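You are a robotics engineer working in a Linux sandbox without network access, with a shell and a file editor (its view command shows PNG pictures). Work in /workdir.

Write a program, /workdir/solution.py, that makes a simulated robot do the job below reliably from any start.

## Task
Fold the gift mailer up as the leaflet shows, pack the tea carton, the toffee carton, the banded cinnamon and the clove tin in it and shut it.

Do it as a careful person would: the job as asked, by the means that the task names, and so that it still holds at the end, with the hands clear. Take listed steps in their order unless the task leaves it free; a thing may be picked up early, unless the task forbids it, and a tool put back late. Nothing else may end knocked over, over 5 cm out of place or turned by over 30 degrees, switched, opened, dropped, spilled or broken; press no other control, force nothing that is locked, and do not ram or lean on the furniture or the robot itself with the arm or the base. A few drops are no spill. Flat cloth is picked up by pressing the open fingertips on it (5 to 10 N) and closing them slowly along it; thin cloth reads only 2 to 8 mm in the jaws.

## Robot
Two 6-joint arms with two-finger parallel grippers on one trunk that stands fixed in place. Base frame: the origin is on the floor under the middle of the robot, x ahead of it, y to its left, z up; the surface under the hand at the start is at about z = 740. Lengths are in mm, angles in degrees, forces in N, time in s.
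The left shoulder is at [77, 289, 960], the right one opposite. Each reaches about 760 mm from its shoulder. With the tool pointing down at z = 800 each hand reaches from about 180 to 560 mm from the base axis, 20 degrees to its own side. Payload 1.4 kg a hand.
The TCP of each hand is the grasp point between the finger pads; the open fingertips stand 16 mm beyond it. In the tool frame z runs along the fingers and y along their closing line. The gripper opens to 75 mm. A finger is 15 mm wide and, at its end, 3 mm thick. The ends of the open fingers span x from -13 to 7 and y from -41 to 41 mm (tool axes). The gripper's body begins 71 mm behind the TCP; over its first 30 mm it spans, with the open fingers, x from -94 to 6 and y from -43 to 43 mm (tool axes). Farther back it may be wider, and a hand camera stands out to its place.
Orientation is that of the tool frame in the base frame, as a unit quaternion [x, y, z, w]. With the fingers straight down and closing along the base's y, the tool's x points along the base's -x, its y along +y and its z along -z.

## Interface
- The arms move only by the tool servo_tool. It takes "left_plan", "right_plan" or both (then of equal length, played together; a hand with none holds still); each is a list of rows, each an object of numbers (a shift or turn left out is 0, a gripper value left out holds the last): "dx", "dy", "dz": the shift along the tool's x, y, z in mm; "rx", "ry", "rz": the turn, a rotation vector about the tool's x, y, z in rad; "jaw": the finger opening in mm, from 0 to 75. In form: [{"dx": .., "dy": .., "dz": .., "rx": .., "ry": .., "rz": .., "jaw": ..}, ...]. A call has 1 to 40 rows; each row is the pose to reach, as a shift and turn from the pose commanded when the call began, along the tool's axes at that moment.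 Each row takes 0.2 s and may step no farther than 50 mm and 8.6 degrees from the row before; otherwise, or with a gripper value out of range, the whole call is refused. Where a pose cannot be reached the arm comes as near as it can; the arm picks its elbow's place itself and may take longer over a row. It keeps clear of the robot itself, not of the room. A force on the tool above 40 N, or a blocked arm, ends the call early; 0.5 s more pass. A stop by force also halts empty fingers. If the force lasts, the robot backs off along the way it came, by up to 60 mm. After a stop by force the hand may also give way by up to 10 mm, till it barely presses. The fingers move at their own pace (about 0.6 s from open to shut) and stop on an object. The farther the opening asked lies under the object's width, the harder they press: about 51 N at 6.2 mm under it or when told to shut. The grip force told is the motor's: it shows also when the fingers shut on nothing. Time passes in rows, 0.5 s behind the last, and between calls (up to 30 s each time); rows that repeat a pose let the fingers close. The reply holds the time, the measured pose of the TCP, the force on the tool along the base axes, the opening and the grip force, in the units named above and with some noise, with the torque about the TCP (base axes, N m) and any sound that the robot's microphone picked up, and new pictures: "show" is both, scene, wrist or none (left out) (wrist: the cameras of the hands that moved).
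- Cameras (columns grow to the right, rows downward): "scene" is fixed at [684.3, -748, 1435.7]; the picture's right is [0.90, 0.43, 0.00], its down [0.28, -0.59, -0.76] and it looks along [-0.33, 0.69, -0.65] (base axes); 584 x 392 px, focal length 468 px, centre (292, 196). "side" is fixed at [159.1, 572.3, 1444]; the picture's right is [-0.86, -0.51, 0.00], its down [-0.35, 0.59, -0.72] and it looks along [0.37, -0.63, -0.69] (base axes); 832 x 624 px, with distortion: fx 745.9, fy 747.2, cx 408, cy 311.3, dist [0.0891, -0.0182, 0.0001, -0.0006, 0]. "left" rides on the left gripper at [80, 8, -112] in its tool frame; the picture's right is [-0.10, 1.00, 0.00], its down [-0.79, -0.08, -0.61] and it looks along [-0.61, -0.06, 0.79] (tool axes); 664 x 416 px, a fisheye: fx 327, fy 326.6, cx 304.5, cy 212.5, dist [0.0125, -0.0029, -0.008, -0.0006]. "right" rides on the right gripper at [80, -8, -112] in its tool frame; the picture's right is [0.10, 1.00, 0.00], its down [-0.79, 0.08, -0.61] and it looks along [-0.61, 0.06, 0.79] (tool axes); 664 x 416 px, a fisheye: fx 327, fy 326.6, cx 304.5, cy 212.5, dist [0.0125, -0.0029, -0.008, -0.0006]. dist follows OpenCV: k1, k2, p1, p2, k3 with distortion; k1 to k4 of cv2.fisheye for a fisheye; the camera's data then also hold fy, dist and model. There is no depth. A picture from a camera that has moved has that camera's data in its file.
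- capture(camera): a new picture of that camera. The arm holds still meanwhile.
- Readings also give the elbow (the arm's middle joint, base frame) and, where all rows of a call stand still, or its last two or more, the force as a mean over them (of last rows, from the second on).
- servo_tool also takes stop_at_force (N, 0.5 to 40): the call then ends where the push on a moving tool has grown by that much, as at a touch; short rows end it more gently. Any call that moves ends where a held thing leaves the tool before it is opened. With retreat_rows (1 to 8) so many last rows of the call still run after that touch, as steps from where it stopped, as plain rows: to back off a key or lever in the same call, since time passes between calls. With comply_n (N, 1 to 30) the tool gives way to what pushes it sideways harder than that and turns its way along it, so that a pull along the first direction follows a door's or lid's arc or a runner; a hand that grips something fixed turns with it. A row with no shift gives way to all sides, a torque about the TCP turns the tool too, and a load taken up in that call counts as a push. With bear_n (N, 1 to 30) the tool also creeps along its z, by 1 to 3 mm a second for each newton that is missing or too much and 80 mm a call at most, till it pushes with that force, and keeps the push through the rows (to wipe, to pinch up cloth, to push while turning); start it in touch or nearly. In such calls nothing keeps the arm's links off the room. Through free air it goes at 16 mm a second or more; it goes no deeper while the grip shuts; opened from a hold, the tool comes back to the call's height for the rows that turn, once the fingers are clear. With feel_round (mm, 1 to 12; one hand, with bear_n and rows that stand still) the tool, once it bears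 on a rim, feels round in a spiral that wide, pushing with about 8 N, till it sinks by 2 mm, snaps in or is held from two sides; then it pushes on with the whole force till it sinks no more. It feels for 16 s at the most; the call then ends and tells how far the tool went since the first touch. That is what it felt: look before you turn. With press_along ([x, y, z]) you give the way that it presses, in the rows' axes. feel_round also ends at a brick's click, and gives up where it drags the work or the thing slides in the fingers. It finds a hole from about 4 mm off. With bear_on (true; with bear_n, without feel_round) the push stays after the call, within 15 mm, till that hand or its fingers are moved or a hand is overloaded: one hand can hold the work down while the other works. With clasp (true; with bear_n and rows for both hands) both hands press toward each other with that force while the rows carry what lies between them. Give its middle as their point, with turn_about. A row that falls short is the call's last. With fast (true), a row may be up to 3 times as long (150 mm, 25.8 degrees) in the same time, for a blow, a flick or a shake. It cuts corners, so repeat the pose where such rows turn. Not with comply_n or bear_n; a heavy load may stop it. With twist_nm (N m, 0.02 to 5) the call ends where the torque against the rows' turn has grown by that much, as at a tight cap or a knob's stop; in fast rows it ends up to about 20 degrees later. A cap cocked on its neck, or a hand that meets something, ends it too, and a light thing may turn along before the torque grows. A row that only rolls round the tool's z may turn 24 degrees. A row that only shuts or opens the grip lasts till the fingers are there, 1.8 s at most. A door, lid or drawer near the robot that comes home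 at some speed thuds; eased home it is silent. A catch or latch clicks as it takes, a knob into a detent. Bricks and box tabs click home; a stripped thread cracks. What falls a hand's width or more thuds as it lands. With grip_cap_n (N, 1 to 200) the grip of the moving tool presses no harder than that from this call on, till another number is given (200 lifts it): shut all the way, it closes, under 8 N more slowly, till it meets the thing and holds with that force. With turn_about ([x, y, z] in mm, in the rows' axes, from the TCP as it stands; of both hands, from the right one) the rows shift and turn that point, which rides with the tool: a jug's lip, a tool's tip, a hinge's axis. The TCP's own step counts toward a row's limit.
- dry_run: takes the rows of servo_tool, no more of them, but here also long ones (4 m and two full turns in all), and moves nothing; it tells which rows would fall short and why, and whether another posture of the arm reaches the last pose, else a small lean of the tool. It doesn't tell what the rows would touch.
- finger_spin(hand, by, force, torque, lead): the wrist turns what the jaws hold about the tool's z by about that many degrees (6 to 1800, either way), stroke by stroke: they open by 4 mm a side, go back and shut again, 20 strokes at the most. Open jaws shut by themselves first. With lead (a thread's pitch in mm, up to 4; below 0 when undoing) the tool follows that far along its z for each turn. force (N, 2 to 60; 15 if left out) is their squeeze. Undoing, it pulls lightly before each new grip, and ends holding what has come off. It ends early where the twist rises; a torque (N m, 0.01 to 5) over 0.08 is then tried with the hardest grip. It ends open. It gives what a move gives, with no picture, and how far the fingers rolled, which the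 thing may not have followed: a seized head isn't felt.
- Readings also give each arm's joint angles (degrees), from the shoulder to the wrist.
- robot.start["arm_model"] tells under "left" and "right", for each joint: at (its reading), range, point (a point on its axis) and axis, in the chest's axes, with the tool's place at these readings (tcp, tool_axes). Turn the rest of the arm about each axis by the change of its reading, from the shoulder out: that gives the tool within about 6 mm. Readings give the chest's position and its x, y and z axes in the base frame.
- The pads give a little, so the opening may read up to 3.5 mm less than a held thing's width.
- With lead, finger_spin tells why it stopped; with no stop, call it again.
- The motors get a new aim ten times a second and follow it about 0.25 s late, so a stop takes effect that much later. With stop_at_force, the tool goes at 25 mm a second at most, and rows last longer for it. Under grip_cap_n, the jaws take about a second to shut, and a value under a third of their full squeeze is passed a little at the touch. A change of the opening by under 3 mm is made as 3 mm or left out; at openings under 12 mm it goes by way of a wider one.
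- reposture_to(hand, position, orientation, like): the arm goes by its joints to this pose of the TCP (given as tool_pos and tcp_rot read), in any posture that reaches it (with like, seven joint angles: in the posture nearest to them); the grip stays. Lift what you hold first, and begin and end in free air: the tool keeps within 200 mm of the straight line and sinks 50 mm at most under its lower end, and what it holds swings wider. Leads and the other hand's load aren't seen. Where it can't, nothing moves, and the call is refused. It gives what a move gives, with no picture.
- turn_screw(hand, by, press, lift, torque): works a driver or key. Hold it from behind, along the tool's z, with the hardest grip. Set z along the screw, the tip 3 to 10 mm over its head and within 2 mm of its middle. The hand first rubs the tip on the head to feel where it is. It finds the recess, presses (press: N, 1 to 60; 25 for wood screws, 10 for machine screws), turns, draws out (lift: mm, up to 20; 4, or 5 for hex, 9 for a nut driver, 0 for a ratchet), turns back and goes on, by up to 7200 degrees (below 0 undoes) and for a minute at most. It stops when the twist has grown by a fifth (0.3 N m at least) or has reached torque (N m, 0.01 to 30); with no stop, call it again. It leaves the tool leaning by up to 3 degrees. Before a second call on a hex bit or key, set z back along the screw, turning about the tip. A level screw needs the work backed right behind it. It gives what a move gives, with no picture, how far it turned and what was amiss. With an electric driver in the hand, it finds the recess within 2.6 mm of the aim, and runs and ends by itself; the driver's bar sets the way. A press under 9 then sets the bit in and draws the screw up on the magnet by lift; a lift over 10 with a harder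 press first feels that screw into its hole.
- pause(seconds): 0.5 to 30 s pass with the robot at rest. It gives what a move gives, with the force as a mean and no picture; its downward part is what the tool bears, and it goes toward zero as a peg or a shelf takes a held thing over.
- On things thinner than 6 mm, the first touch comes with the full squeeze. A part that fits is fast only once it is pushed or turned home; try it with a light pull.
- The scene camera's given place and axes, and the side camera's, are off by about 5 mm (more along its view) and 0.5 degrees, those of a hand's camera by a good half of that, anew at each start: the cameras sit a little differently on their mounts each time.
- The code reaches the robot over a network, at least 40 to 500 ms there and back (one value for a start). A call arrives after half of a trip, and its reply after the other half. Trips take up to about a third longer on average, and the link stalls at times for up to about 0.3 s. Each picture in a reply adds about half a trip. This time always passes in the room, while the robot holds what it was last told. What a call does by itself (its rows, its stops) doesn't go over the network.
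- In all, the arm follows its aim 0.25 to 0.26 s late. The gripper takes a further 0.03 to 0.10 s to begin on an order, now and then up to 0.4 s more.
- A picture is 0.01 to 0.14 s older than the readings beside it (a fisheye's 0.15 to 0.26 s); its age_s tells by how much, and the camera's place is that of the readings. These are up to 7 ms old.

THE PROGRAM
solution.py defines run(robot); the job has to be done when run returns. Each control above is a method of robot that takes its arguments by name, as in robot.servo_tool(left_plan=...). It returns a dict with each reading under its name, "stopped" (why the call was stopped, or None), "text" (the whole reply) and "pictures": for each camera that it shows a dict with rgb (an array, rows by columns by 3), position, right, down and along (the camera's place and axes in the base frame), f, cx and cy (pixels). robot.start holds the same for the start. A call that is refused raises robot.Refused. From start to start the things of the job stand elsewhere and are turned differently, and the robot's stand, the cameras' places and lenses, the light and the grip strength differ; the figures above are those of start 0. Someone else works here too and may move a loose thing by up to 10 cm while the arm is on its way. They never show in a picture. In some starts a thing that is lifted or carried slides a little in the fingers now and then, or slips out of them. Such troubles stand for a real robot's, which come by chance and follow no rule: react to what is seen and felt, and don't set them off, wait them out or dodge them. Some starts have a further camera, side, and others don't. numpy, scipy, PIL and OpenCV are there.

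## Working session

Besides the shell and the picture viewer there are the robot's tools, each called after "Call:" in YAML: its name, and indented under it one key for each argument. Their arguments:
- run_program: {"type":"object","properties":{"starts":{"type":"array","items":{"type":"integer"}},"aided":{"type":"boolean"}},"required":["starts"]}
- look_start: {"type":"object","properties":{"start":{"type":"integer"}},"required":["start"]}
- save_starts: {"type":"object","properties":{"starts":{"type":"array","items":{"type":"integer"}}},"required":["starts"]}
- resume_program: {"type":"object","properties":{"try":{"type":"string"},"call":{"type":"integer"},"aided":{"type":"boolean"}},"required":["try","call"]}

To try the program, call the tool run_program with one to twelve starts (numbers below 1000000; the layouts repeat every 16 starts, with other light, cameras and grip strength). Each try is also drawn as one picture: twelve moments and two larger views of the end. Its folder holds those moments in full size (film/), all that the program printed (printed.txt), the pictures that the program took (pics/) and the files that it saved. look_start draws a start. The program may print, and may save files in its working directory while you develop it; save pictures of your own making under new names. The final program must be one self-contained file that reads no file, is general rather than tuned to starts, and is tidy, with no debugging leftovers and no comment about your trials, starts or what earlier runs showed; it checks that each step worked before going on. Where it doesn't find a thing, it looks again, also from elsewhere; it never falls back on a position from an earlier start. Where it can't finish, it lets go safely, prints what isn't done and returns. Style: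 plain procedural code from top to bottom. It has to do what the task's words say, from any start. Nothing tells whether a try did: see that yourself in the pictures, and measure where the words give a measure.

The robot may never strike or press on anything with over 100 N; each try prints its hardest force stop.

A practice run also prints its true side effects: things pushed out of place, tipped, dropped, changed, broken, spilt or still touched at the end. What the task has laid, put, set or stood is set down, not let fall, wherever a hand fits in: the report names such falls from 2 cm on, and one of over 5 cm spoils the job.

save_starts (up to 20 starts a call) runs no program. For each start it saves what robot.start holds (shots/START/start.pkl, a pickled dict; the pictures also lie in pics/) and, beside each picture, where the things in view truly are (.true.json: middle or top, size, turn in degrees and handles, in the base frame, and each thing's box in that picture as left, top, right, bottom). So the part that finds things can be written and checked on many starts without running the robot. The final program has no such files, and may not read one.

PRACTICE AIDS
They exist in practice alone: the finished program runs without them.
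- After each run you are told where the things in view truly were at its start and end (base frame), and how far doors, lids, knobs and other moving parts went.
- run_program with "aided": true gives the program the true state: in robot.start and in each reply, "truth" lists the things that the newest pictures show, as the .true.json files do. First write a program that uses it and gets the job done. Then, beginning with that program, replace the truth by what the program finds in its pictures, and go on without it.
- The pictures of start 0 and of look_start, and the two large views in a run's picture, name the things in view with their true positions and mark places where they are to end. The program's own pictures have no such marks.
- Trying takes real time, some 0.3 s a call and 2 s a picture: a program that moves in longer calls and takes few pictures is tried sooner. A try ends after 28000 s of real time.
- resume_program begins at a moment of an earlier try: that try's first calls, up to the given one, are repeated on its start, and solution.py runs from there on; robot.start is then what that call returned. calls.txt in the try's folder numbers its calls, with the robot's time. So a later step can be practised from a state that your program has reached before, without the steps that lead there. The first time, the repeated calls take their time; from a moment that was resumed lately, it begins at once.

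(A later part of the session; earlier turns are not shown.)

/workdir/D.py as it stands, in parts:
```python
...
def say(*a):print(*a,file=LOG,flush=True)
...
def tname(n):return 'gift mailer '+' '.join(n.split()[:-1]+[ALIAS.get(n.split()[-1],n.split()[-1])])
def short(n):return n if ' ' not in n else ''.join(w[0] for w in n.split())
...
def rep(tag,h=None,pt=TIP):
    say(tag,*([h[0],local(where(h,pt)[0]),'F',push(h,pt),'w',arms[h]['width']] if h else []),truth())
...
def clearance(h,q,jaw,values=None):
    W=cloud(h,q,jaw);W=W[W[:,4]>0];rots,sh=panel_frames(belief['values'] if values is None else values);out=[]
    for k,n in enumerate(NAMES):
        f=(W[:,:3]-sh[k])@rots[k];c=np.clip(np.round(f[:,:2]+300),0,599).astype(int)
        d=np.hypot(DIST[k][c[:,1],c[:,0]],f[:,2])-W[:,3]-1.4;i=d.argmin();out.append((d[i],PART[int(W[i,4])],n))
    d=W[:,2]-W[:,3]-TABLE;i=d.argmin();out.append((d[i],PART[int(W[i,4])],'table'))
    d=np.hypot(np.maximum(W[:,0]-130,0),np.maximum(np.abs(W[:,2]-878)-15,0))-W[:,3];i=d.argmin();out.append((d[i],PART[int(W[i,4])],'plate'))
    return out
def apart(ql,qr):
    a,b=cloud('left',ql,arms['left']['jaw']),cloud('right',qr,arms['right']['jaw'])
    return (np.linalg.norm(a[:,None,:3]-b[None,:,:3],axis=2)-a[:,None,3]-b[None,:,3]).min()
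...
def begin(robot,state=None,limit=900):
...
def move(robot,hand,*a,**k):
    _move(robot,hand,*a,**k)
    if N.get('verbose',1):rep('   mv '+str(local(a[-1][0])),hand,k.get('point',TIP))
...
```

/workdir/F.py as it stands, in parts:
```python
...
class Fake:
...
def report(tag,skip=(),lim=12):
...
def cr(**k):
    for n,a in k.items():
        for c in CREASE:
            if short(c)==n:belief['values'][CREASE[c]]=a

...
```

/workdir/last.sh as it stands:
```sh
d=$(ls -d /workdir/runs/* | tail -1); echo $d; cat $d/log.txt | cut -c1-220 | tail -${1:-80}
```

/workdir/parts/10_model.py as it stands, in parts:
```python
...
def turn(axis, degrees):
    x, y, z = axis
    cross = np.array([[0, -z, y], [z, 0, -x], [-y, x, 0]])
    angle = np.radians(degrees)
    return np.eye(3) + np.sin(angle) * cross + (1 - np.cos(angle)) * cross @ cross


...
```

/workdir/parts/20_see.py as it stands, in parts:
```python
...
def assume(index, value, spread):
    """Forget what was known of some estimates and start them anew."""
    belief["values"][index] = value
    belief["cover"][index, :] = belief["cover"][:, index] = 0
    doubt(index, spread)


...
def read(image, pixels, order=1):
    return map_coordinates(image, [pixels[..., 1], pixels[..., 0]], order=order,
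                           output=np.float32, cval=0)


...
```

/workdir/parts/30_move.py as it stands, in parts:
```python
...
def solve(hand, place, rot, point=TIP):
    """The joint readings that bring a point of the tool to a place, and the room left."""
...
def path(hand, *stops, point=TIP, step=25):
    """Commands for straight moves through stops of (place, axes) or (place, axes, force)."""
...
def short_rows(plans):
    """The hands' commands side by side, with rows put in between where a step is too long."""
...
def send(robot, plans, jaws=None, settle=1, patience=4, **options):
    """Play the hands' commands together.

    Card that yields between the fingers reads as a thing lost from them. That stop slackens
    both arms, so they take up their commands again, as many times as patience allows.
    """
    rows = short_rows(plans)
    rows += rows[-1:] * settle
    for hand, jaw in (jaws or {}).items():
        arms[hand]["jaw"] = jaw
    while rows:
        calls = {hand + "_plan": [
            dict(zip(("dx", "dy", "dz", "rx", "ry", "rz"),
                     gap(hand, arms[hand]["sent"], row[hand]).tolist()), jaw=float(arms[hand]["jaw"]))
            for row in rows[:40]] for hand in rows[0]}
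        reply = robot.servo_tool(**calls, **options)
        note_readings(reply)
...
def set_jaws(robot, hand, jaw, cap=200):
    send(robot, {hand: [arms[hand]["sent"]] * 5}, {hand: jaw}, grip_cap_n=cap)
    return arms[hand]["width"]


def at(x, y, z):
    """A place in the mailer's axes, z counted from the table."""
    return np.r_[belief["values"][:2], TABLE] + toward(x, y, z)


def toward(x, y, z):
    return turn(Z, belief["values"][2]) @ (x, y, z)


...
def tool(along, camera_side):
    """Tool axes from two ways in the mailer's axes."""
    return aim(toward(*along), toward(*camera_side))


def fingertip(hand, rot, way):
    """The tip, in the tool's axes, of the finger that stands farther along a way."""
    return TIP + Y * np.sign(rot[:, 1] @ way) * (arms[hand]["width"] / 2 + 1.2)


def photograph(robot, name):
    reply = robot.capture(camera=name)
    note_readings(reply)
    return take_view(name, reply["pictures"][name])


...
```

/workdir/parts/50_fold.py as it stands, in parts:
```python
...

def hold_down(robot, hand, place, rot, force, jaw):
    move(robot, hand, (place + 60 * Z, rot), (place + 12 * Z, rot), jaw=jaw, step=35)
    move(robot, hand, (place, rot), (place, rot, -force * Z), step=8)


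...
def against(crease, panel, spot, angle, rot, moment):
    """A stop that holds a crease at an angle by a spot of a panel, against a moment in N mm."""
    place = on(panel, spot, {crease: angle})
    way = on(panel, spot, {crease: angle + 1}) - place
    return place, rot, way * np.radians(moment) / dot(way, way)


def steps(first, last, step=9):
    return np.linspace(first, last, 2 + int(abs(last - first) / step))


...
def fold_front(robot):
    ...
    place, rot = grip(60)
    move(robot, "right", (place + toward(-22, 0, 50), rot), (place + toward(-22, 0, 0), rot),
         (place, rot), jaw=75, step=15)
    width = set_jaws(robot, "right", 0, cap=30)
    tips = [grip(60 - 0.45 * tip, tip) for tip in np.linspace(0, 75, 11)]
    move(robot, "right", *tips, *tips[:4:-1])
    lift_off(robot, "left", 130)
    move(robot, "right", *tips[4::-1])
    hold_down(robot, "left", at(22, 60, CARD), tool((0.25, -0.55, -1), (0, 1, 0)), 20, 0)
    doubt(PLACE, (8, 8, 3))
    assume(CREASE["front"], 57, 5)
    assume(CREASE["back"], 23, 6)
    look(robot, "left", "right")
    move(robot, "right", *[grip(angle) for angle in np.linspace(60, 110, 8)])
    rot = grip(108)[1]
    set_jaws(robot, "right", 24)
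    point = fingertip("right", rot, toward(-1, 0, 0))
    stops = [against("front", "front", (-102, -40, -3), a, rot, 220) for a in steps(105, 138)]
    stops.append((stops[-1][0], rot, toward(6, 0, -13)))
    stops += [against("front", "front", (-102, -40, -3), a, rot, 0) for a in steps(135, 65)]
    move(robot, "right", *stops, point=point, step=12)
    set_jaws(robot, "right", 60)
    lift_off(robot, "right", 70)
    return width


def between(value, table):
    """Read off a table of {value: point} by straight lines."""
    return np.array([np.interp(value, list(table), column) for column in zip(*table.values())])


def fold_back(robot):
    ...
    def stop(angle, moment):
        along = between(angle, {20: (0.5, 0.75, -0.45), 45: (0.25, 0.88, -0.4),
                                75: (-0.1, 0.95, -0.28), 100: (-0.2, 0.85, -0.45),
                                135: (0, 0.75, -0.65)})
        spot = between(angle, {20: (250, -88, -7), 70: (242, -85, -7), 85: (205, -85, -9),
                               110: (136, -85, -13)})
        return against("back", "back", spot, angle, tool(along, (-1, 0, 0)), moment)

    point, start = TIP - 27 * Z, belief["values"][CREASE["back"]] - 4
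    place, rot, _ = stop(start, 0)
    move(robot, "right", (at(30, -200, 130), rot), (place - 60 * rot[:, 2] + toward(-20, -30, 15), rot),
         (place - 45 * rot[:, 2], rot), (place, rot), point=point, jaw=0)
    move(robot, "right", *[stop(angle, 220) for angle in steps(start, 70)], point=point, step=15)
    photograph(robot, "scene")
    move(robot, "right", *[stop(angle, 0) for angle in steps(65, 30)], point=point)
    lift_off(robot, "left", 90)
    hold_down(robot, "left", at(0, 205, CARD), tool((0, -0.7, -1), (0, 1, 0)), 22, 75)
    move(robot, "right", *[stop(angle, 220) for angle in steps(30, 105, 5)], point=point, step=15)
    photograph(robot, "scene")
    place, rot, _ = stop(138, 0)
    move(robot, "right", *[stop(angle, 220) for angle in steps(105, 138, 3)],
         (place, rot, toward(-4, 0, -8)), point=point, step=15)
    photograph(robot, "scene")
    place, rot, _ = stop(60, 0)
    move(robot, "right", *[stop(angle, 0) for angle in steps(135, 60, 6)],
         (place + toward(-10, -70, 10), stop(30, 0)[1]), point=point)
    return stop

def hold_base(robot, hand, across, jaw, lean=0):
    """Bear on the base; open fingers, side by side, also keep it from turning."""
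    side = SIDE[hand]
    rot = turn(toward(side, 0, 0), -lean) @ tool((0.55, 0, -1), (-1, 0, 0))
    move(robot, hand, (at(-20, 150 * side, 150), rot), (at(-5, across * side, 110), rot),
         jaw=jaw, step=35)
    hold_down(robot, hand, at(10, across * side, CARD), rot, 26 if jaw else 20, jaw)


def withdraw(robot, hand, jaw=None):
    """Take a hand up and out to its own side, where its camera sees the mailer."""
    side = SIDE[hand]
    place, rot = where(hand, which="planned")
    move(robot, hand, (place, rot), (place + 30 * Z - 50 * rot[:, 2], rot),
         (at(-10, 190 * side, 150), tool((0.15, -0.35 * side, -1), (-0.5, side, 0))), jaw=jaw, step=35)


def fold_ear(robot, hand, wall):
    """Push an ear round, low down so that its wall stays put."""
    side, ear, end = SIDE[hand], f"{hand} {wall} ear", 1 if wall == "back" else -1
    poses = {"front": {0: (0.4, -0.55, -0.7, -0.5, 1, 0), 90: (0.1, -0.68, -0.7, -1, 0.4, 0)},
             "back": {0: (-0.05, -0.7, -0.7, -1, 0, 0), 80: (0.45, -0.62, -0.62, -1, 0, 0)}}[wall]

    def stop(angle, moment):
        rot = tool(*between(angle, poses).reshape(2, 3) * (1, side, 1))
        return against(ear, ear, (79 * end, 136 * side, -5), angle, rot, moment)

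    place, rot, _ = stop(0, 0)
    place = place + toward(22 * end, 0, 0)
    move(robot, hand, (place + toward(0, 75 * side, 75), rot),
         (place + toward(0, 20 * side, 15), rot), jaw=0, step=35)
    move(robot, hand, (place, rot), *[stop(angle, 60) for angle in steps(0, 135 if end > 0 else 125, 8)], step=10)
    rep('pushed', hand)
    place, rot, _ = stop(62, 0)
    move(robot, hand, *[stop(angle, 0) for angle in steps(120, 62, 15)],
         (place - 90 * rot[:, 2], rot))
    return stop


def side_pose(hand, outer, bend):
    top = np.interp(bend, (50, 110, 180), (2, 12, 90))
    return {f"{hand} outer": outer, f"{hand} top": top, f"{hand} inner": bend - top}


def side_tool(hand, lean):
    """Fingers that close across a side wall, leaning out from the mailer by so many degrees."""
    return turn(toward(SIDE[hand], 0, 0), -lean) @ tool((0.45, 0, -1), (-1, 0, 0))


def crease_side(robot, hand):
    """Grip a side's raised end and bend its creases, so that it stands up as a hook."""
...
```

Call:
resume_program:
  try: "021_start4"
  call: 23
  aided: true

```text
start 4: the program ran to its end; ended at 173 s after 43 calls; force stops 0; side effects: gift is still touched; gift front is still touched; picture: runs/039_start4/film.png
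truly, at the start (base frame, mm): gift mailer middle [456.0, -7.0, 741.0], turned -88.0 degrees; tea carton middle [565.0, 373.0, 750.0], turned 68.0 degrees; gift mailer inside top [460.0, -7.0, 743.0], turned -88.0 degrees; toffee carton middle [311.0, 275.0, 749.0], turned 109.0 degrees; banded cinnamon middle [339.0, -291.0, 749.0], turned 128.0 degrees; clove tin middle [448.0, -308.0, 749.0], turned 89.0 degrees; gift mailer left front ear middle [364.0, 114.0, 741.0], turned to -0.0 degrees (shut 90.0, open 0.0); gift mailer left inner wall middle [447.0, 197.0, 741.0], turned to 0.0 degrees (shut 90.0, open 0.0); gift mailer left wall top middle [449.0, 163.0, 741.0], turned to 0.0 degrees (shut 90.0, open 0.0); gift mailer right front ear middle [375.0, -135.0, 741.0], turned to -0.0 degrees (shut 90.0, open 0.0); gift mailer left outer wall middle [450.0, 128.0, 741.0], turned to -0.0 degrees (shut 90.0, open 0.0); gift mailer front wall middle [368.0, -11.0, 741.0], turned to 0.0 degrees (shut 90.0, open 0.0); gift mailer right outer wall middle [462.0, -142.0, 741.0], turned to -0.0 degrees (shut 90.0, open 0.0); gift mailer right wall top middle [463.0, -176.0, 741.0], turned to 0.0 degrees (shut 90.0, open 0.0); gift mailer right inner wall middle [465.0, -211.0, 741.0], turned to 0.0 degrees (shut 90.0, open 0.0); gift mailer left back ear middle [537.0, 122.0, 741.0], turned to 0.0 degrees (shut 90.0, open 0.0)
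truly, at the end (base frame, mm): gift mailer middle [399.0, -17.0, 741.0], turned -83.0 degrees; tea carton middle [565.0, 373.0, 750.0], turned 68.0 degrees; gift mailer inside top [403.0, -17.0, 743.0], turned -83.0 degrees; toffee carton middle [311.0, 275.0, 749.0], turned 109.0 degrees; banded cinnamon middle [339.0, -291.0, 749.0], turned 128.0 degrees; clove tin middle [448.0, -308.0, 749.0], turned 89.0 degrees; gift mailer front wall middle [342.0, -24.0, 773.0], turned to 87.9 degrees (shut 90.0, open 0.0); gift mailer left outer wall middle [384.0, 117.0, 742.0], turned to 0.1 degrees (shut 90.0, open 0.0); gift mailer right front ear middle [342.0, -145.0, 771.0], turned to -34.0 degrees (shut 90.0, open 0.0); gift mailer left back ear middle [471.0, 117.0, 742.0], turned to 0.1 degrees (shut 90.0, open 0.0); gift mailer left front ear middle [314.0, 94.0, 771.0], turned to -34.0 degrees (shut 90.0, open 0.0); gift mailer left wall top middle [380.0, 151.0, 742.0], turned to 0.6 degrees (shut 90.0, open 0.0); gift mailer back wall middle [487.0, -7.0, 741.0], turned to 0.0 degrees (shut 90.0, open 0.0); gift mailer right outer wall middle [415.0, -151.0, 742.0], turned to 0.1 degrees (shut 90.0, open 0.0); gift mailer left inner wall middle [376.0, 186.0, 742.0], turned to -0.0 degrees (shut 90.0, open 0.0); gift mailer right wall top middle [419.0, -186.0, 742.0], turned to 0.6 degrees (shut 90.0, open 0.0)
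truly, parts that move: gift mailer left front ear turns from 90 (shut) to 0 (open) degrees: -0 at the start, -42.9 to 0.1 on the way, -34 at the end; gift mailer left inner wall turns from 90 (shut) to 0 (open) degrees: 0 at the start, 0 to 0 on the way, -0 at the end; gift mailer left wall top turns from 90 (shut) to 0 (open) degrees: 0 at the start, 0 to 0.7 on the way, 0.6 at the end; gift mailer right front ear turns from 90 (shut) to 0 (open) degrees: -0 at the start, -42.9 to 0.1 on the way, -34 at the end; gift mailer left outer wall turns from 90 (shut) to 0 (open) degrees: -0 at the start, -0 to 0.4 on the way, 0.1 at the end; gift mailer front wall turns from 90 (shut) to 0 (open) degrees: 0 at the start, 0 to 151.6 on the way, 87.9 at the end; gift mailer right outer wall turns from 90 (shut) to 0 (open) degrees: -0 at the start, -0 to 0.3 on the way, 0.1 at the end; gift mailer right wall top turns from 90 (shut) to 0 (open) degrees: 0 at the start, 0 to 0.8 on the way, 0.6 at the end
```

```bash
cd /workdir; ./last.sh 90 | cut -c1-170
```

```text
/workdir/runs/039_start4
      force servo {'l': ([-5.0, 3.8, 15.7], [0.0, 0.0, -8.0])}
      force servo {'l': ([-4.4, 3.3, 20.2], [0.0, 0.0, -12.0])}
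      force pause {'l': ([-4.1, 2.7, 19.6], [0.0, 0.0, -12.0])}
      force servo {'l': ([-5.3, 4.7, 23.9], [0.0, 0.0, -16.0])}
      force pause {'l': ([-4.8, 2.8, 22.6], [0.0, 0.0, -16.0])}
      force servo {'l': ([-4.5, 2.8, 26.3], [0.0, 0.0, -20.0])}
      force pause {'l': ([-4.7, 2.8, 26.7], [0.0, 0.0, -20.0])}
      force servo {'l': ([-5.8, 4.3, 23.8], [0.0, 0.0, -16.0])}
      force pause {'l': ([-4.8, 3.5, 23.9], [0.0, 0.0, -16.0])}
      force servo {'l': ([-5.3, 4.8, 22.9], [0.0, 0.0, -16.0])}
      force servo {'l': ([-4.6, 2.8, 23.4], [0.0, 0.0, -16.0]), 'r': ([-8.3, -5.4, 14.8], [0.0, 0.0, 0.0])}
      force servo {'l': ([-4.2, 4.5, 23.2], [0.0, 0.0, -16.0]), 'r': ([-5.4, -3.5, 4.6], [0.0, 0.0, 0.0])}
      force servo {'l': ([-4.5, 3.6, 23.7], [0.0, 0.0, -16.0])}
      force servo {'l': ([-4.2, 2.7, 22.0], [0.0, 0.0, -16.0]), 'r': ([-7.6, -1.3, 11.9], [6.0, 0.0, -13.0])}
first max r [-19.6 -45.2  28.7] F [  5.3   0.8 -12. ] w 24.4 [397 -16 6] front=138 lfe=-6 rfe=-6
      force servo {'l': ([-4.3, 4.2, 23.6], [0.0, 0.0, -16.0]), 'r': ([4.8, -0.2, -1.4], [0.0, 0.0, 0.0])}
      force servo {'l': ([-4.9, 3.9, 23.4], [0.0, 0.0, -16.0])}
      force servo {'l': ([-4.4, 2.7, 22.7], [0.0, 0.0, -16.0]), 'r': ([4.3, 1.6, -2.2], [0.0, 0.0, 0.0])}
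first rest r [-85.  -39.9  36.8] F [ 0.   0.4 -0.9] w 59.8 [397 -16 6] front=74
      force pause {'l': ([-3.1, 3.4, 22.1], [0.0, 0.0, -16.0])}
later r [-85.  -39.9  36.8] F [ 0.   0.4 -0.9] w 59.8 [397 -16 6] front=74
      force servo {'l': ([-3.6, 4.0, 22.1], [0.0, 0.0, -16.0])}
      force servo {'l': ([-3.0, 2.6, 22.2], [0.0, 0.0, -16.0]), 'r': ([-8.3, -0.6, 1.5], [2.0, 0.0, -0.0])}
100 r [-44.9 -37.3  45.1] F [ 1.3 -1.   0.9] w 59.9 [397 -16 6] front=99
      force servo {'l': ([-3.6, 2.8, 21.8], [0.0, 0.0, -16.0]), 'r': ([-6.1, -0.8, 2.1], [2.0, 0.0, -0.0])}
      force servo {'l': ([-3.7, 2.4, 22.6], [0.0, 0.0, -16.0]), 'r': ([-7.0, 1.0, 11.2], [6.0, 0.0, -13.0])}
second max r [-15.5 -39.3  30.8] F [  5.1  -0.1 -12.2] w 24.5 [398 -16 6] front=139 lfe=-8 rfe=-8
      force pause {'l': ([-3.3, 2.8, 21.5], [0.0, 0.0, -16.0]), 'r': ([-6.7, 1.4, 12.2], [6.0, 0.0, -13.0])}
second dwelt r [-15.5 -39.3  30.8] F [  5.1  -0.1 -12.2] w 24.5 [398 -17 6] front=142 lfe=-15 rfe=-15
      force servo {'l': ([-4.6, 2.1, 23.1], [0.0, 0.0, -16.0]), 'r': ([5.1, 0.0, -1.0], [0.0, 0.0, 0.0])}
      force servo {'l': ([-3.5, 3.3, 21.9], [0.0, 0.0, -16.0])}
      force servo {'l': ([-3.2, 2.8, 21.9], [0.0, 0.0, -16.0])}
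second rest r [-85.  -39.7  36.6] F [ 0.1  0.1 -0.5] w 59.9 [398 -17 6] front=82 lfe=-2 rfe=-2
      force servo {'l': ([-2.9, 2.4, 22.3], [0.0, 0.0, -16.0])}
      force servo {'l': ([-3.3, 2.3, 21.5], [0.0, 0.0, -16.0]), 'r': ([-8.9, -1.5, 2.2], [2.0, 0.0, -0.0])}
      force servo {'l': ([-3.2, 2.0, 21.8], [0.0, 0.0, -16.0])}
      force servo {'l': ([-2.4, 2.4, 21.3], [0.0, 0.0, -16.0]), 'r': ([-9.2, 2.3, 22.5], [10.0, 1.0, -28.0])}
hard max r [ -7.9 -39.2  22.7] F [  9.   -0.7 -25.1] w 25.2 [399 -17 7] front=152 lfe=-43 rfe=-43
      force servo {'l': ([-3.0, 3.2, 21.8], [0.0, 0.0, -16.0]), 'r': ([5.5, 1.3, -1.3], [0.0, 0.0, 0.0])}
      force servo {'l': ([-2.7, 2.8, 22.1], [0.0, 0.0, -16.0])}
      force servo {'l': ([-2.9, 2.8, 21.8], [0.0, 0.0, -16.0]), 'r': ([5.3, 0.2, -1.9], [0.0, 0.0, 0.0])}
hard rest r [-82.9 -39.6  37.3] F [-0.3  0.5 -1.4] w 60.1 [399 -17 7] front=88 lfe=-34 rfe=-34
```

```bash
cd /workdir
cat > solution.py <<'E'
import sys; sys.path.insert(0,'/workdir')
from D import *
def run(robot):
    robot=begin(robot,'021_start4/b',limit=1500);N['verbose']=0
    try:
        hold_down(robot, "left", at(22, 60, CARD), tool((0.25, -0.55, -1), (0, 1, 0)), 16, 0)
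        def grip(angle):
            return (on("front", (-91, -40, 0), {"front": angle}),turn(toward(0,1,0), angle - 90) @ tool((0, 0.65, -1), (0, -1, 0)))
        place, rot = grip(60)
        move(robot, "right", (place + toward(-22, 0, 50), rot), (place + toward(-22, 0, 0), rot),(place, rot), jaw=75, step=15)
        set_jaws(robot, "right", 0, cap=30)
        move(robot, "right", *[grip(angle) for angle in np.linspace(60, 110, 8)])
        rot = grip(108)[1]
        def jaw(j):set_jaws(robot,'right',j);return fingertip("right", rot, toward(-1, 0, 0))
        def st(a,m):return against("front", "front", (-102, -40, -3), a, rot, m)
        def seen(tag):photograph(robot,'right');say(tag,N['clock'],[T['gift mailer '+n]['now'] for n in('front wall','right front ear')])
        def cycle(tag,F,dwell):
            point=jaw(24)
            stops=[st(a,220) for a in steps(105,138)];stops.append((stops[-1][0],rot,toward(*F)))
            move(robot,'right',*stops,point=point,step=12)
            for _ in range(dwell):robot.pause(seconds=30)
            seen(tag+' max')
            move(robot,'right',*[st(a,0) for a in steps(135,100)],point=point,step=12)
            point=jaw(60)
            move(robot,'right',*[st(a,0) for a in steps(100,55)],point=point,step=12);seen(tag+' rest')
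        def back():
            point=jaw(60);move(robot,'right',*[st(a,100) for a in steps(55,100)],point=point,step=12)
        def out(a):
            point=jaw(60);p2=fingertip("right", rot, toward(1, 0, 0))
            move(robot,'right',(on('front',(-102,-40,3),{'front':a}),rot),point=p2,step=8);seen(f'out {a}')
            move(robot,'right',st(55,0),point=point,step=8);seen('  rest')
        cycle('first',(4,0,-8),0)
        out(60);out(50)
        back();move(robot,'right',*[st(a,0) for a in steps(100,55)],point=jaw(60),step=12);seen('nudged')
        for i in range(3):back();cycle(f'again{i}',(4,0,-8),0)
        for i in range(2):back();cycle(f'dwell{i}',(4,0,-8),1+i)
        out(70);out(60)
        back();move(robot,'right',*[st(a,0) for a in steps(100,55)],point=jaw(60),step=12);seen('nudged')
        robot.pause(seconds=30);robot.pause(seconds=30);seen('later')
    except Trouble as e:say('TROUBLE',e)
E
```

```text
(no output)
```

Call:
resume_program:
  try: "021_start4"
  call: 23
  aided: true

```text
start 4: the program ran to its end; ended at 350 s after 93 calls; force stops 0; side effects: gift is still touched; picture: runs/040_start4/film.png
truly, at the start (base frame, mm): gift mailer middle [456.0, -7.0, 741.0], turned -88.0 degrees; tea carton middle [565.0, 373.0, 750.0], turned 68.0 degrees; gift mailer inside top [460.0, -7.0, 743.0], turned -88.0 degrees; toffee carton middle [311.0, 275.0, 749.0], turned 109.0 degrees; banded cinnamon middle [339.0, -291.0, 749.0], turned 128.0 degrees; clove tin middle [448.0, -308.0, 749.0], turned 89.0 degrees; gift mailer left front ear middle [364.0, 114.0, 741.0], turned to -0.0 degrees (shut 90.0, open 0.0); gift mailer left inner wall middle [447.0, 197.0, 741.0], turned to 0.0 degrees (shut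 90.0, open 0.0); gift mailer left wall top middle [449.0, 163.0, 741.0], turned to 0.0 degrees (shut 90.0, open 0.0); gift mailer right front ear middle [375.0, -135.0, 741.0], turned to -0.0 degrees (shut 90.0, open 0.0); gift mailer left outer wall middle [450.0, 128.0, 741.0], turned to -0.0 degrees (shut 90.0, open 0.0); gift mailer front wall middle [368.0, -11.0, 741.0], turned to 0.0 degrees (shut 90.0, open 0.0); gift mailer right outer wall middle [462.0, -142.0, 741.0], turned to -0.0 degrees (shut 90.0, open 0.0); gift mailer right wall top middle [463.0, -176.0, 741.0], turned to 0.0 degrees (shut 90.0, open 0.0); gift mailer right inner wall middle [465.0, -211.0, 741.0], turned to 0.0 degrees (shut 90.0, open 0.0); gift mailer left back ear middle [537.0, 122.0, 741.0], turned to 0.0 degrees (shut 90.0, open 0.0)
truly, at the end (base frame, mm): gift mailer middle [402.0, -19.0, 741.0], turned -83.0 degrees; tea carton middle [565.0, 373.0, 750.0], turned 68.0 degrees; gift mailer inside top [406.0, -18.0, 743.0], turned -83.0 degrees; toffee carton middle [311.0, 275.0, 749.0], turned 109.0 degrees; banded cinnamon middle [339.0, -291.0, 749.0], turned 128.0 degrees; clove tin middle [448.0, -308.0, 749.0], turned 89.0 degrees; gift mailer front wall middle [341.0, -26.0, 772.0], turned to 82.1 degrees (shut 90.0, open 0.0); gift mailer left outer wall middle [384.0, 115.0, 742.0], turned to 0.1 degrees (shut 90.0, open 0.0); gift mailer right front ear middle [357.0, -150.0, 771.0], turned to -1.0 degrees (shut 90.0, open 0.0); gift mailer left back ear middle [472.0, 116.0, 742.0], turned to 0.1 degrees (shut 90.0, open 0.0); gift mailer left front ear middle [325.0, 97.0, 771.0], turned to -1.0 degrees (shut 90.0, open 0.0); gift mailer left wall top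 middle [380.0, 150.0, 742.0], turned to 0.5 degrees (shut 90.0, open 0.0); gift mailer back wall middle [489.0, -7.0, 741.0], turned to 0.0 degrees (shut 90.0, open 0.0); gift mailer right outer wall middle [419.0, -153.0, 742.0], turned to 0.0 degrees (shut 90.0, open 0.0); gift mailer left inner wall middle [376.0, 184.0, 742.0], turned to -0.0 degrees (shut 90.0, open 0.0); gift mailer right wall top middle [423.0, -187.0, 742.0], turned to 0.5 degrees (shut 90.0, open 0.0)
truly, parts that move: gift mailer left front ear turns from 90 (shut) to 0 (open) degrees: -0 at the start, -6.3 to 0.1 on the way, -1 at the end; gift mailer left inner wall turns from 90 (shut) to 0 (open) degrees: 0 at the start, 0 to 0 on the way, -0 at the end; gift mailer left wall top turns from 90 (shut) to 0 (open) degrees: 0 at the start, 0 to 0.7 on the way, 0.5 at the end; gift mailer right front ear turns from 90 (shut) to 0 (open) degrees: -0 at the start, -6.3 to 0.1 on the way, -1 at the end; gift mailer left outer wall turns from 90 (shut) to 0 (open) degrees: -0 at the start, -0 to 0.2 on the way, 0.1 at the end; gift mailer front wall turns from 90 (shut) to 0 (open) degrees: 0 at the start, 0 to 137.9 on the way, 82.1 at the end; gift mailer right outer wall turns from 90 (shut) to 0 (open) degrees: -0 at the start, -0 to 0.3 on the way, 0 at the end; gift mailer right wall top turns from 90 (shut) to 0 (open) degrees: 0 at the start, 0 to 0.8 on the way, 0.5 at the end
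```

```bash
cd /workdir; ./last.sh 90 | cut -c1-170
```

```text
/workdir/runs/040_start4
first max 67.1 [135.7, -2.1]
first rest 74.8 [70.5, -1.4]
out 60 79.1 [54.3, -1.4]
  rest 81.6 [55.3, -1.4]
out 50 85.8 [47.8, -1.3]
  rest 88.3 [55.5, -1.3]
nudged 96.3 [70.5, -1.3]
again0 max 104.7 [135.8, -2.5]
again0 rest 112.0 [75.2, -1.3]
again1 max 120.4 [136.9, -4.2]
again1 rest 127.7 [77.9, -1.1]
again2 max 136.1 [136.3, -3.2]
again2 rest 143.7 [79.0, -1.2]
dwell0 max 182.7 [136.9, -4.3]
dwell0 rest 190.0 [81.4, -1.2]
dwell1 max 259.5 [137.9, -6.3]
dwell1 rest 267.2 [82.1, -1.1]
out 70 271.2 [61.3, -1.1]
  rest 273.5 [65.9, -1.1]
out 60 277.8 [55.5, -1.1]
  rest 280.3 [65.9, -1.1]
nudged 288.4 [82.1, -1.1]
later 349.6 [82.1, -1.0]
```

```bash
cd /workdir
for r in 031 033 034 035; do echo == $r; sed -n 3,40p runs/${r}_start4/solution.py; done; grep -v "mv \[" runs/035_start4/log.txt | cut -c1-220 | tail -22
```

```text
== 031
def run(robot):
    robot=begin(robot,'021_start4/b',limit=600)
    w=fold_front(robot);rep(('front',w),'right')
    doubt(PLACE,(8,8,3));assume(CREASE['front'],70,6);assume(CREASE['back'],22,10);look(robot,'right','scene');save('c')
    fold_back(robot)
    doubt(PLACE,(8,8,3));assume(CREASE['back'],73,6);look(robot,'right','left','scene');save('d')
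== 033
def run(robot):
    robot=begin(robot,'031_start4/d',limit=900);N['verbose']=0
    withdraw(robot,'right');withdraw(robot,'left')
    doubt(PLACE,(3,3,1));look(robot,'right','left')
    for h in SIDE:
        w=peel(robot,h,f'{h} inner',(0,233.7*SIDE[h],0),side_tool(h,0),44);rep(('peel',w),h);withdraw(robot,h)
        assume(CREASE[f'{h} inner'],10,4);assume(CREASE[f'{h} top'],10,4);doubt(PLACE,(3,3,1));look(robot,h)
    for h in('left','right'):
        hold_base(robot,OTHER[h],25,70);rep('hold',OTHER[h])
        for w in('front','back'):
            fold_ear(robot,h,w);assume(CREASE[f'{h} {w} ear'],70,6);doubt(PLACE,(2,2,1));doubt(CREASE[w],5)
        withdraw(robot,h);withdraw(robot,OTHER[h])
        look(robot,'right','left')
    hold_base(robot,'left',45,0);look(robot,'right')
    save('e')
    h='right'
    crease_side(robot,h);withdraw(robot,h);rep('creased',h)
    assume(CREASE[f'{h} outer'],30,6);assume(CREASE[f'{h} inner'],27,5);assume(CREASE[f'{h} top'],27,5);doubt(PLACE,(3,3,1));look(robot,h,'scene')
    save('f');N['verbose']=1
    roll_side(robot,h);photograph(robot,'right')
== 034
def run(robot):
    robot=begin(robot,'031_start4/d',limit=900);N['verbose']=0
    withdraw(robot,'right');withdraw(robot,'left')
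    doubt(PLACE,(3,3,1));look(robot,'right','left')
    for h in SIDE:
        w=peel(robot,h,f'{h} inner',(0,233.7*SIDE[h],0),side_tool(h,0),44);rep(('peel',w),h);withdraw(robot,h)
        assume(CREASE[f'{h} inner'],20,4);doubt(CREASE[f'{h} top'],2);doubt(PLACE,(3,3,1));look(robot,h)
    for h in('left','right'):
        hold_base(robot,OTHER[h],25,70);rep('hold',OTHER[h])
        for w in('front','back'):
            fold_ear(robot,h,w);assume(CREASE[f'{h} {w} ear'],70,6);doubt(PLACE,(2,2,1));doubt(CREASE[w],5)
        withdraw(robot,h);withdraw(robot,OTHER[h])
        look(robot,'right','left')
    hold_base(robot,'left',45,0);look(robot,'right')
    save('e')
    h='right'
    crease_side(robot,h);withdraw(robot,h);rep('creased',h)
    assume(CREASE[f'{h} outer'],30,6);assume(CREASE[f'{h} inner'],27,5);assume(CREASE[f'{h} top'],27,5);doubt(PLACE,(3,3,1));look(robot,h,'scene')
    save('f');N['verbose']=1
    roll_side(robot,h);photograph(robot,'right')
== 035
def run(robot):
    robot=begin(robot,'031_start4/d',limit=900);N['verbose']=0
    withdraw(robot,'right');withdraw(robot,'left')
    doubt(PLACE,(3,3,1));look(robot,'right','left')
    for h in SIDE:
        w=peel(robot,h,f'{h} inner',(0,233.7*SIDE[h],0),side_tool(h,0),44);rep(('peel',w),h);withdraw(robot,h)
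        assume(CREASE[f'{h} inner'],20,4);doubt(CREASE[f'{h} top'],2);doubt(PLACE,(3,3,1));look(robot,h)
    for h in('left','right'):
        hold_base(robot,OTHER[h],25,70);rep('hold',OTHER[h])
        for w in('front','back'):
            fold_ear(robot,h,w);assume(CREASE[f'{h} {w} ear'],70,6);doubt(PLACE,(2,2,1));doubt(CREASE[w],5)
        withdraw(robot,h);withdraw(robot,OTHER[h])
        look(robot,'right','left')
    hold_base(robot,'left',45,0);look(robot,'right')
    save('e')
    h='right'
    crease_side(robot,h);withdraw(robot,h);rep('creased',h)
    assume(CREASE[f'{h} outer'],30,6);assume(CREASE[f'{h} inner'],27,5);assume(CREASE[f'{h} top'],27,5);doubt(PLACE,(3,3,1));look(robot,h,'scene')
    save('f');N['verbose']=1
    roll_side(robot,h);photograph(robot,'right')
('peel', 66.6) l [ -9.2 209.8  72. ] F [-0.4 -0.3  1. ] w 75.0 [394 -11 4] front=66? back=140? li=16
  fit ['19le'] 410 0.67 [394 -11 4][394.9 -11.8   3.9] front=66?/66 back=140?/73 li=16/17
  fit ['20ri'] 273 0.59 [394 -11 4][396.2 -12.    4.1] front=66?/66 back=140?/73 li=16/17
('peel', 66.5) r [  -9.4 -205.4   69.9] F [-0.1  0.2  0. ] w 74.8 [394 -14 4] front=66? back=140? li=16 ri=18
  fit ['21ri'] 419 0.74 [394 -14 4][395.4 -14.4   3.8] front=66?/66 back=140?/73 li=16/17 ri=18/20
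hold r [  1.4 -30.3  -2. ] F [  0.6  -0.  -26.8] w 69.6 [394 -13 4] front=66 back=71 li=16 ri=18?
pushed l [-38.1  82.   34.7] F [-0.7 -0.5 -0.3] w 0.0 [394 -13 4] front=58 back=71 lfe=130 li=16 ri=18?
pushed l [35.8 74.9 33.7] F [ 0.6 -0.3 -0.1] w 0.0 [394 -13 4] front=58 back=65 lfe=66 lbe=128 li=16 ri=18?
  fit ['22ri', '23le'] 715 0.47 [395 -13 4][396.  -13.5   3.8] front=58?/59 back=65?/66 lfe=66/67 lbe=65/67 li=16/16 ri=18/20
hold l [ 3.7 29.6  3.1] F [  1.   -0.2 -28. ] w 70.3 [395 -14 4] front=58 back=65 lfe=66 lbe=65 li=16? ri=18
pushed r [-41.6 -86.3  32.3] F [-0.9  1.2  1. ] w 0.0 [396 -14 4] front=58 back=65 lfe=66 lbe=65 li=16? rfe=126 ri=18
pushed r [ 40.2 -76.9  34. ] F [ 1.1  1.1 -0.6] w 0.0 [396 -14 4] front=58 back=62 lfe=66 lbe=65 li=16? rfe=64 rbe=131 ri=18?
  fit ['24ri', '25le'] 744 0.47 [396 -14 4][397.  -14.5   3.8] front=58?/58 back=62?/63 lfe=66/67 lbe=65/66 li=16/17 rfe=64/67 rbe=66/70 ri=18/20
  fit ['26ri'] 313 0.39 [396 -14 4][397.1 -14.5   3.7] front=58/58 back=62/63 lfe=66/66 lbe=65/66 li=16/17 rfe=64/66 rbe=66?/70 ri=18/20
SAVED e call 110 t 295.5 [396 -14 4][397.1 -14.5   3.7] front=58/58 back=62/63 lfe=66/66 lbe=65/66 li=16/17 rfe=64/66 rbe=66?/70 ri=18/20
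at r [   0.8 -193.1   31.5] F [ 0.9  1.4 -1.3] w 75.0 [396 -14 4] front=58 back=62 lfe=66 lbe=65 li=16? rfe=64 rbe=66 ri=19
gripped r [   2.6 -191.    34.2] F [-0.5  0.   0.5] w 2.4 [396 -14 4] front=58 back=62 lfe=66 lbe=65 li=16? rfe=64 rbe=66 rt=11 ri=45
bent r [   2.2 -159.7   38.2] F [-1.   0.6  1.4] w 2.4 [396 -14 4] front=58 back=62 lfe=66 lbe=65 li=16? rfe=64 rbe=66 rt=12 ri=98
lifted r [   1.4 -131.6   91.5] F [-2.   2.3  5.3] w 2.4 [396 -14 4] front=58 back=62 lfe=66 lbe=65 li=16? rfe=66 rbe=68 ro=53 rt=4 ri=55
creased r [ -11.1 -191.2  148.3] F [-0.2  0.   1.2] w 40.5 [396 -14 4] front=58 back=62 lfe=66 lbe=65 li=16? rfe=64 rbe=66? ro=23? ri=50
  fit ['27ri', '28sc'] 772 0.42 [396 -14 4][396.4 -15.4   3.8] front=58/58 back=62/63 lfe=66/66 lbe=65/66 li=16/17 rfe=64/66 rbe=66?/70 ro=23?/24 rt=1?/24 ri=50/25
SAVED f call 121 t 323.2 [396 -14 4][396.4 -15.4   3.8] front=58/58 back=62/63 lfe=66/66 lbe=65/66 li=16/17 rfe=64/66 rbe=66?/70 ro=23?/24 rt=1?/24 ri=50/25
```

```bash
cd /workdir; python - <<'E'
s=open('parts/50_fold.py').read()
s=s.replace('''tool((0.25, -0.55, -1), (0, 1, 0)), 20, 0)''','''tool((0.25, -0.55, -1), (0, 1, 0)), 17, 0)''')
s=s.replace('''for a in steps(105, 138)]
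    stops.append((stops[-1][0], rot, toward(6, 0, -13)))
    stops += [against("front", "front", (-102, -40, -3), a, rot, 0) for a in steps(135, 65)]
    move(robot, "right", *stops, point=point, step=12)
    set_jaws(robot, "right", 60)
''','''for a in steps(105, 146)]
    move(robot, "right", *stops, (stops[-1][0], rot, toward(6, 0, -18)), point=point, step=12)
    robot.pause(seconds=DWELL)
    peek(robot,'right','front max')
    stops = [against("front", "front", (-102, -40, -3), a, rot, 0) for a in steps(142, 80)]
    move(robot, "right", *stops, point=point, step=12)
    set_jaws(robot, "right", 50)
''')
s=s.replace('''110: (136, -85, -13)})''','''110: (136, -85, -13), 146: (131, -85, -15)})''')
s=s.replace('''    photograph(robot, "scene")
    place, rot, _ = stop(138, 0)
    move(robot, "right", *[stop(angle, 220) for angle in steps(105, 138, 3)],
         (place, rot, toward(-4, 0, -8)), point=point, step=15)
    photograph(robot, "scene")
    place, rot, _ = stop(60, 0)
    move(robot, "right", *[stop(angle, 0) for angle in steps(135, 60, 6)],''','''    place, rot, _ = stop(146, 0)
    move(robot, "right", *[stop(angle, 220) for angle in steps(105, 146, 3)],
         (place, rot, toward(-4.5, 0, -13.5)), point=point, step=15)
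    robot.pause(seconds=DWELL)
    peek(robot, "scene",'back max')
    place, rot, _ = stop(72, 0)
    move(robot, "right", *[stop(angle, 0) for angle in steps(142, 72, 6)],''')
s=s.replace('''point=point, step=15)
    photograph(robot, "scene")
    move(robot, "right", *[stop(angle, 0) for angle in steps(65, 30)]''','''point=point, step=15)
    robot.pause(seconds=3)
    move(robot, "right", *[stop(angle, 0) for angle in steps(65, 30)]''')
s=s.replace("(0, 1, 0)), 22, 75)","(0, 1, 0)), 20, 75)")
s=s.replace("at(10, across * side, CARD), rot, 26 if jaw else 20, jaw)","at(0, across * side, CARD), rot, 20 if jaw else 16, jaw)")
s=s.replace("(at(-5, across * side, 110), rot)","(at(-15, across * side, 110), rot)")
s=s.replace("tool((0.45, 0, -1), (-1, 0, 0))","tool((0.55, 0, -1), (-1, 0, 0))")
a=s.index("def fold_ear");b=s.index("def side_pose")
s=s[:a]+'''def ear_tool(hand, wall, angle):
    poses = {"front": {0: (0.4, -0.55, -0.7, -0.5, 1, 0), 90: (0.1, -0.68, -0.7, -1, 0.4, 0),
                       150: (-0.15, -0.6, -0.75, -1, 0.4, 0)},
             "back": {0: (-0.05, -0.7, -0.7, -1, 0, 0), 80: (0.45, -0.62, -0.62, -1, 0, 0)}}[wall]
    return tool(*between(angle, poses).reshape(2, 3) * (1, SIDE[hand], 1))


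def fold_ear(robot, hand, wall):
    """Push an ear round, low down so that its wall stays put, and hold it there to set."""
    side, ear, end = SIDE[hand], f"{hand} {wall} ear", 1 if wall == "back" else -1

    def stop(angle, moment):
        return against(ear, ear, (79 * end, 136 * side, -5), angle, ear_tool(hand, wall, angle),
                       moment)

    start = belief["values"][CREASE[ear]]
    place, rot, _ = stop(start - 30, 0)
    move(robot, hand, (place + toward(0, 75 * side, 75), rot),
         (place + toward(0, 20 * side, 15), rot), jaw=0, step=35)
    move(robot, hand, (place, rot), *[stop(angle, 65) for angle in steps(start, 152, 8)], step=10)
    robot.pause(seconds=DWELL)
    peek(robot,hand,'ear max')
    place, rot, _ = stop(78, 0)
    move(robot, hand, *[stop(angle, 0) for angle in steps(140, 78, 15)],
         (place - 90 * rot[:, 2], rot))


def nudge_wall(robot, hand, wall):
    """Push a wall upright from outside; its crease's friction then keeps it there."""
    side, end = SIDE[hand], 1 if wall == "back" else -1

    def stop(angle, moment):
        return against(wall, wall, (102 * end, 86 * side, -4), angle, ear_tool(hand, wall, 0), moment)

    place, rot, _ = stop(55, 0)
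    move(robot, hand, (place + toward(0, 75 * side, 75), rot), (place, rot), jaw=0, step=35)
    move(robot, hand, *[stop(angle, 90) for angle in steps(62, 96)],
         *[stop(angle, 0) for angle in steps(90, 65)], (place + toward(0, 75 * side, 75), rot), step=12)


'''+s[b:]
s=s.replace("def hold_down(","DWELL = 10\n\n\ndef hold_down(",1)
open('parts/50_fold.py','w').write(s)

s=open('parts/30_move.py').read()
s=s.replace('''        lost = re.search(r"row (\\d+).*left the tool", reply["stopped"] or "")
        if lost and patience:
            patience -= 1
            rest = rows[min(int(lost[1]), 40, len(rows)) - 1:]
''','''        stop = re.search(r"row (\\d+) \\((\\w+) hand\\)(.*left the tool)?", reply["stopped"] or "")
        if stop and patience and (stop[3] or stop[2] not in moving):
            patience -= 1
            rest = rows[min(int(stop[1]), 40, len(rows)) - 1:]
''').replace('''    rows = short_rows(plans)
    rows += rows[-1:] * settle
''','''    moving, rows = list(plans), short_rows(plans)
    rows += rows[-1:] * settle
''')
open('parts/30_move.py','w').write(s)
s=open('D.py').read()
s+='''
def peek(robot,cam,tag=''):
    v=photograph(robot,cam);rep(tag,cam if cam in SIDE else None);return v
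def tell(*names):
    for n,i in CREASE.items():
        t=T.get(tname(n))
        if t and (not names or n in names or short(n) in names):assume(i,t['now'],2.)
'''
open('D.py','w').write(s)
s=open('F.py').read()
s+='''
D.peek=lambda *a:None
Fake.pause=lambda s,seconds:None
'''
open('F.py','w').write(s)
E
grep -h "left the tool" runs/0*/log.txt | head -2 | cut -c1-250
cat > /tmp/t4.py <<'E'
import sys;sys.path.insert(0,'/workdir')
from F import *
for x in (370,400):
  r=Fake(x,0,0,front=88,back=86,lfe=-22,rfe=-22,lbe=-22,rbe=-22,li=18,ri=18)
  hold_base(r,'right',25,70);report('hold')
  for w in('front','back'):
    fold_ear(r,'left',w);report('ear '+w,skip=('lfe','lbe'));cr(**{'l'+w[0]+'e':92})
  for w in('back','front'):nudge_wall(r,'left',w);report('nudge '+w)
  withdraw(r,'left');withdraw(r,'right');report('wd')
  cr(rfe=92,rbe=92);hold_base(r,'left',45,0);report('hold')
  crease_side(r,'right');report('crease',skip=('ri','rt'));withdraw(r,'right');cr(ro=23,ri=50)
E
python /tmp/t4.py
```

```text
!! servo_tool stopped in row 11 (left hand): the held thing left the tool; the commanded pose is now the measured one left joints allow a turn about the tool's z of: [170.0, -70.0] | stopped in row 11 (left hand): the held thing left the tool; the co
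!! servo_tool stopped in row 3 (right hand): the held thing left the tool; the commanded pose is now the measured one right joints allow a turn about the tool's z of: [90.0, -150.0] | stopped in row 3 (right hand): the held thing left the tool; the c
hold r n=25 room 25(J4) apart 192
ear front l n=64 room 7(J3) apart 36 | back finger 6@52 | lid body -1@52 | lw body -1@47
ear back l n=45 room 26(J3) apart 56 | back finger 7@34 | lid finger 9@34 | lw finger -1@32
nudge back l n=28 room 29(J4) apart 70 | back finger -1@16 | lid finger 6@15 | lbe finger -0@14 | lw body -1@12
nudge front l n=38 room 12(J3) apart 50 | front finger 0@24 | lfe finger 1@24
wd l n=9 room 15(J3) apart 134
wd r n=25 room 43(J4) apart 106
hold l n=30 room 45(J4) apart 117
crease r n=71 room 27(J3) apart 49
hold r n=25 room 25(J4) apart 196
ear front l n=64 room 13(J3) apart 36 | back finger 6@52 | lid body -1@52 | lw body -1@47
ear back l n=45 room 19(J4) apart 56 | back finger 7@34 | lid finger 9@34 | lw finger -1@32
nudge back l n=28 room 23(J4) apart 70 | back finger -1@16 | lid finger 6@15 | lbe finger -0@14 | lw body -1@12
nudge front l n=38 room 18(J3) apart 50 | front finger 0@24 | lfe finger 1@24
wd l n=9 room 20(J3) apart 135
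wd r n=25 room 41(J4) apart 105
hold l n=30 room 44(J4) apart 118
crease r n=71 room 34(J3) apart 49
```

```bash
cd /workdir; cat >> F.py <<'E'
def rate(h,place,rot,pt=TIP,jaw=0,skip=(),values=None,other=True,cap=25):
    q,room=solve(h,place,rot,pt)
    if room<4:return -99,'room'
    c=[(d-(25 if n=='plate' else 0),p,n) for d,p,n in clearance(h,q,jaw,values) if short(n) not in skip]
    c.append((room*2,'room','room'))
    if other:
        o=arms[OTHER[h]]['read'];j=arms[h]['jaw'];arms[h]['jaw']=jaw;c.append((apart(*((q,o) if h=='left' else (o,q)))-10,'arm','arm'));arms[h]['jaw']=j
    m=min(c);return m[0],f'{short(m[2])}:{m[1]}'
def scan(h,place,alongs,cams,n=5,**k):
    R=[(*rate(h,place,tool(a,c),**k),a,c) for a in alongs for c in cams]
    for r in sorted(R,key=lambda r:-r[0])[:n]:print('   ',round(r[0]),r[1],np.round(r[2],2).tolist(),np.round(r[3],2).tolist())
def vals(**k):
    v=belief['values'].copy()
    for n,a in k.items():
        for c in CREASE:
            if short(c)==n:v[CREASE[c]]=a
    return v
E
cat > /tmp/t5.py <<'E'
import sys;sys.path.insert(0,'/workdir')
from F import *
r=Fake(385,0,0,front=88,back=86,lfe=-22,rfe=-22,lbe=-22,rbe=-22,li=18,ri=18)
hold_base(r,'right',25,70)
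cams=[(np.cos(a),np.sin(a),0) for a in np.radians([90,110,130,150,165,180,195,210])]
A=[(u,-v,-z) for u in(-.4,-.25,-.1,.05,.2,.35,.5,.65) for v,z in((.45,.9),(.58,.8),(.7,.7),(.8,.6))]
for w,e,angs in(('front',-1,(-50,0,60,110,150)),('back',1,(-50,0,50,100,150))):
  ear=f'left {w} ear'
  for a in angs:
    print(w,a);scan('left',on(ear,(79*e,136,-5),{ear:a}),A,cams,n=3,values=vals(**{short(ear):max(a,-22)}),skip=('lo','base','table','lt','li'))
  cr(**{short(ear):92})
for a in(60,94):
  print('nudge',a);scan('left',on('back',(102,90,-4),{'back':a}),A,cams,n=4,values=vals(back=max(a,75)),skip=('lo','base','table','back','lbe'))
E
python /tmp/t5.py
```

```text
front -50
    20 lfe:finger [0.65, -0.45, -0.9] [-0.64, 0.77, 0.0]
    19 lfe:finger [0.5, -0.45, -0.9] [-0.34, 0.94, 0.0]
    18 lfe:finger [0.5, -0.58, -0.8] [-0.34, 0.94, 0.0]
front 0
    11 lfe:finger [0.65, -0.58, -0.8] [-0.34, 0.94, 0.0]
    9 lfe:finger [0.65, -0.45, -0.9] [0.0, 1.0, 0.0]
    9 lfe:finger [0.65, -0.45, -0.9] [-0.34, 0.94, 0.0]
front 60
    19 lfe:finger [0.65, -0.8, -0.6] [-0.97, -0.26, 0.0]
    18 lfe:finger [0.5, -0.8, -0.6] [-0.87, -0.5, 0.0]
    18 lfe:finger [0.65, -0.8, -0.6] [-0.87, -0.5, 0.0]
front 110
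    13 lfe:finger [0.05, -0.8, -0.6] [-0.87, -0.5, 0.0]
    13 lw:body [0.2, -0.8, -0.6] [-0.64, 0.77, 0.0]
    13 lfe:finger [0.2, -0.8, -0.6] [-0.87, 0.5, 0.0]
front 150
    9 lfe:finger [-0.25, -0.7, -0.7] [0.0, 1.0, 0.0]
    8 lfe:finger [-0.1, -0.58, -0.8] [-0.34, 0.94, 0.0]
    6 lfe:finger [-0.1, -0.8, -0.6] [0.0, 1.0, 0.0]
back -50
    12 lbe:finger [-0.25, -0.45, -0.9] [-0.97, 0.26, 0.0]
    12 lbe:finger [-0.25, -0.45, -0.9] [-0.87, 0.5, 0.0]
    11 lbe:finger [-0.25, -0.58, -0.8] [-0.97, 0.26, 0.0]
back 0
    6 lbe:finger [-0.4, -0.8, -0.6] [0.0, 1.0, 0.0]
    5 lbe:finger [-0.4, -0.7, -0.7] [0.0, 1.0, 0.0]
    4 lbe:finger [-0.25, -0.8, -0.6] [0.0, 1.0, 0.0]
back 50
    16 lbe:finger [-0.4, -0.8, -0.6] [-0.87, 0.5, 0.0]
    15 lbe:finger [-0.4, -0.8, -0.6] [-0.97, 0.26, 0.0]
    15 lbe:finger [-0.4, -0.8, -0.6] [-1.0, 0.0, 0.0]
back 100
    17 lbe:finger [0.35, -0.8, -0.6] [-0.97, -0.26, 0.0]
    16 lbe:finger [0.35, -0.8, -0.6] [-0.87, -0.5, 0.0]
    16 lw:body [0.2, -0.8, -0.6] [-0.87, -0.5, 0.0]
back 150
    12 lfe:finger [0.35, -0.7, -0.7] [0.0, 1.0, 0.0]
    10 lfe:finger [0.35, -0.8, -0.6] [0.0, 1.0, 0.0]
    9 lbe:finger [0.35, -0.58, -0.8] [0.0, 1.0, 0.0]
nudge 60
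    11 lw:finger [-0.25, -0.8, -0.6] [-0.87, -0.5, 0.0]
    10 lw:finger [-0.25, -0.7, -0.7] [-0.87, -0.5, 0.0]
    9 lw:finger [-0.25, -0.8, -0.6] [-0.97, -0.26, 0.0]
    9 lw:finger [-0.25, -0.7, -0.7] [-0.97, -0.26, 0.0]
nudge 94
    8 lw:body [-0.4, -0.8, -0.6] [-0.34, 0.94, 0.0]
    8 room:room [-0.4, -0.8, -0.6] [-0.64, 0.77, 0.0]
    8 lw:body [-0.4, -0.8, -0.6] [0.0, 1.0, 0.0]
    7 lw:finger [-0.4, -0.7, -0.7] [-0.64, 0.77, 0.0]
```

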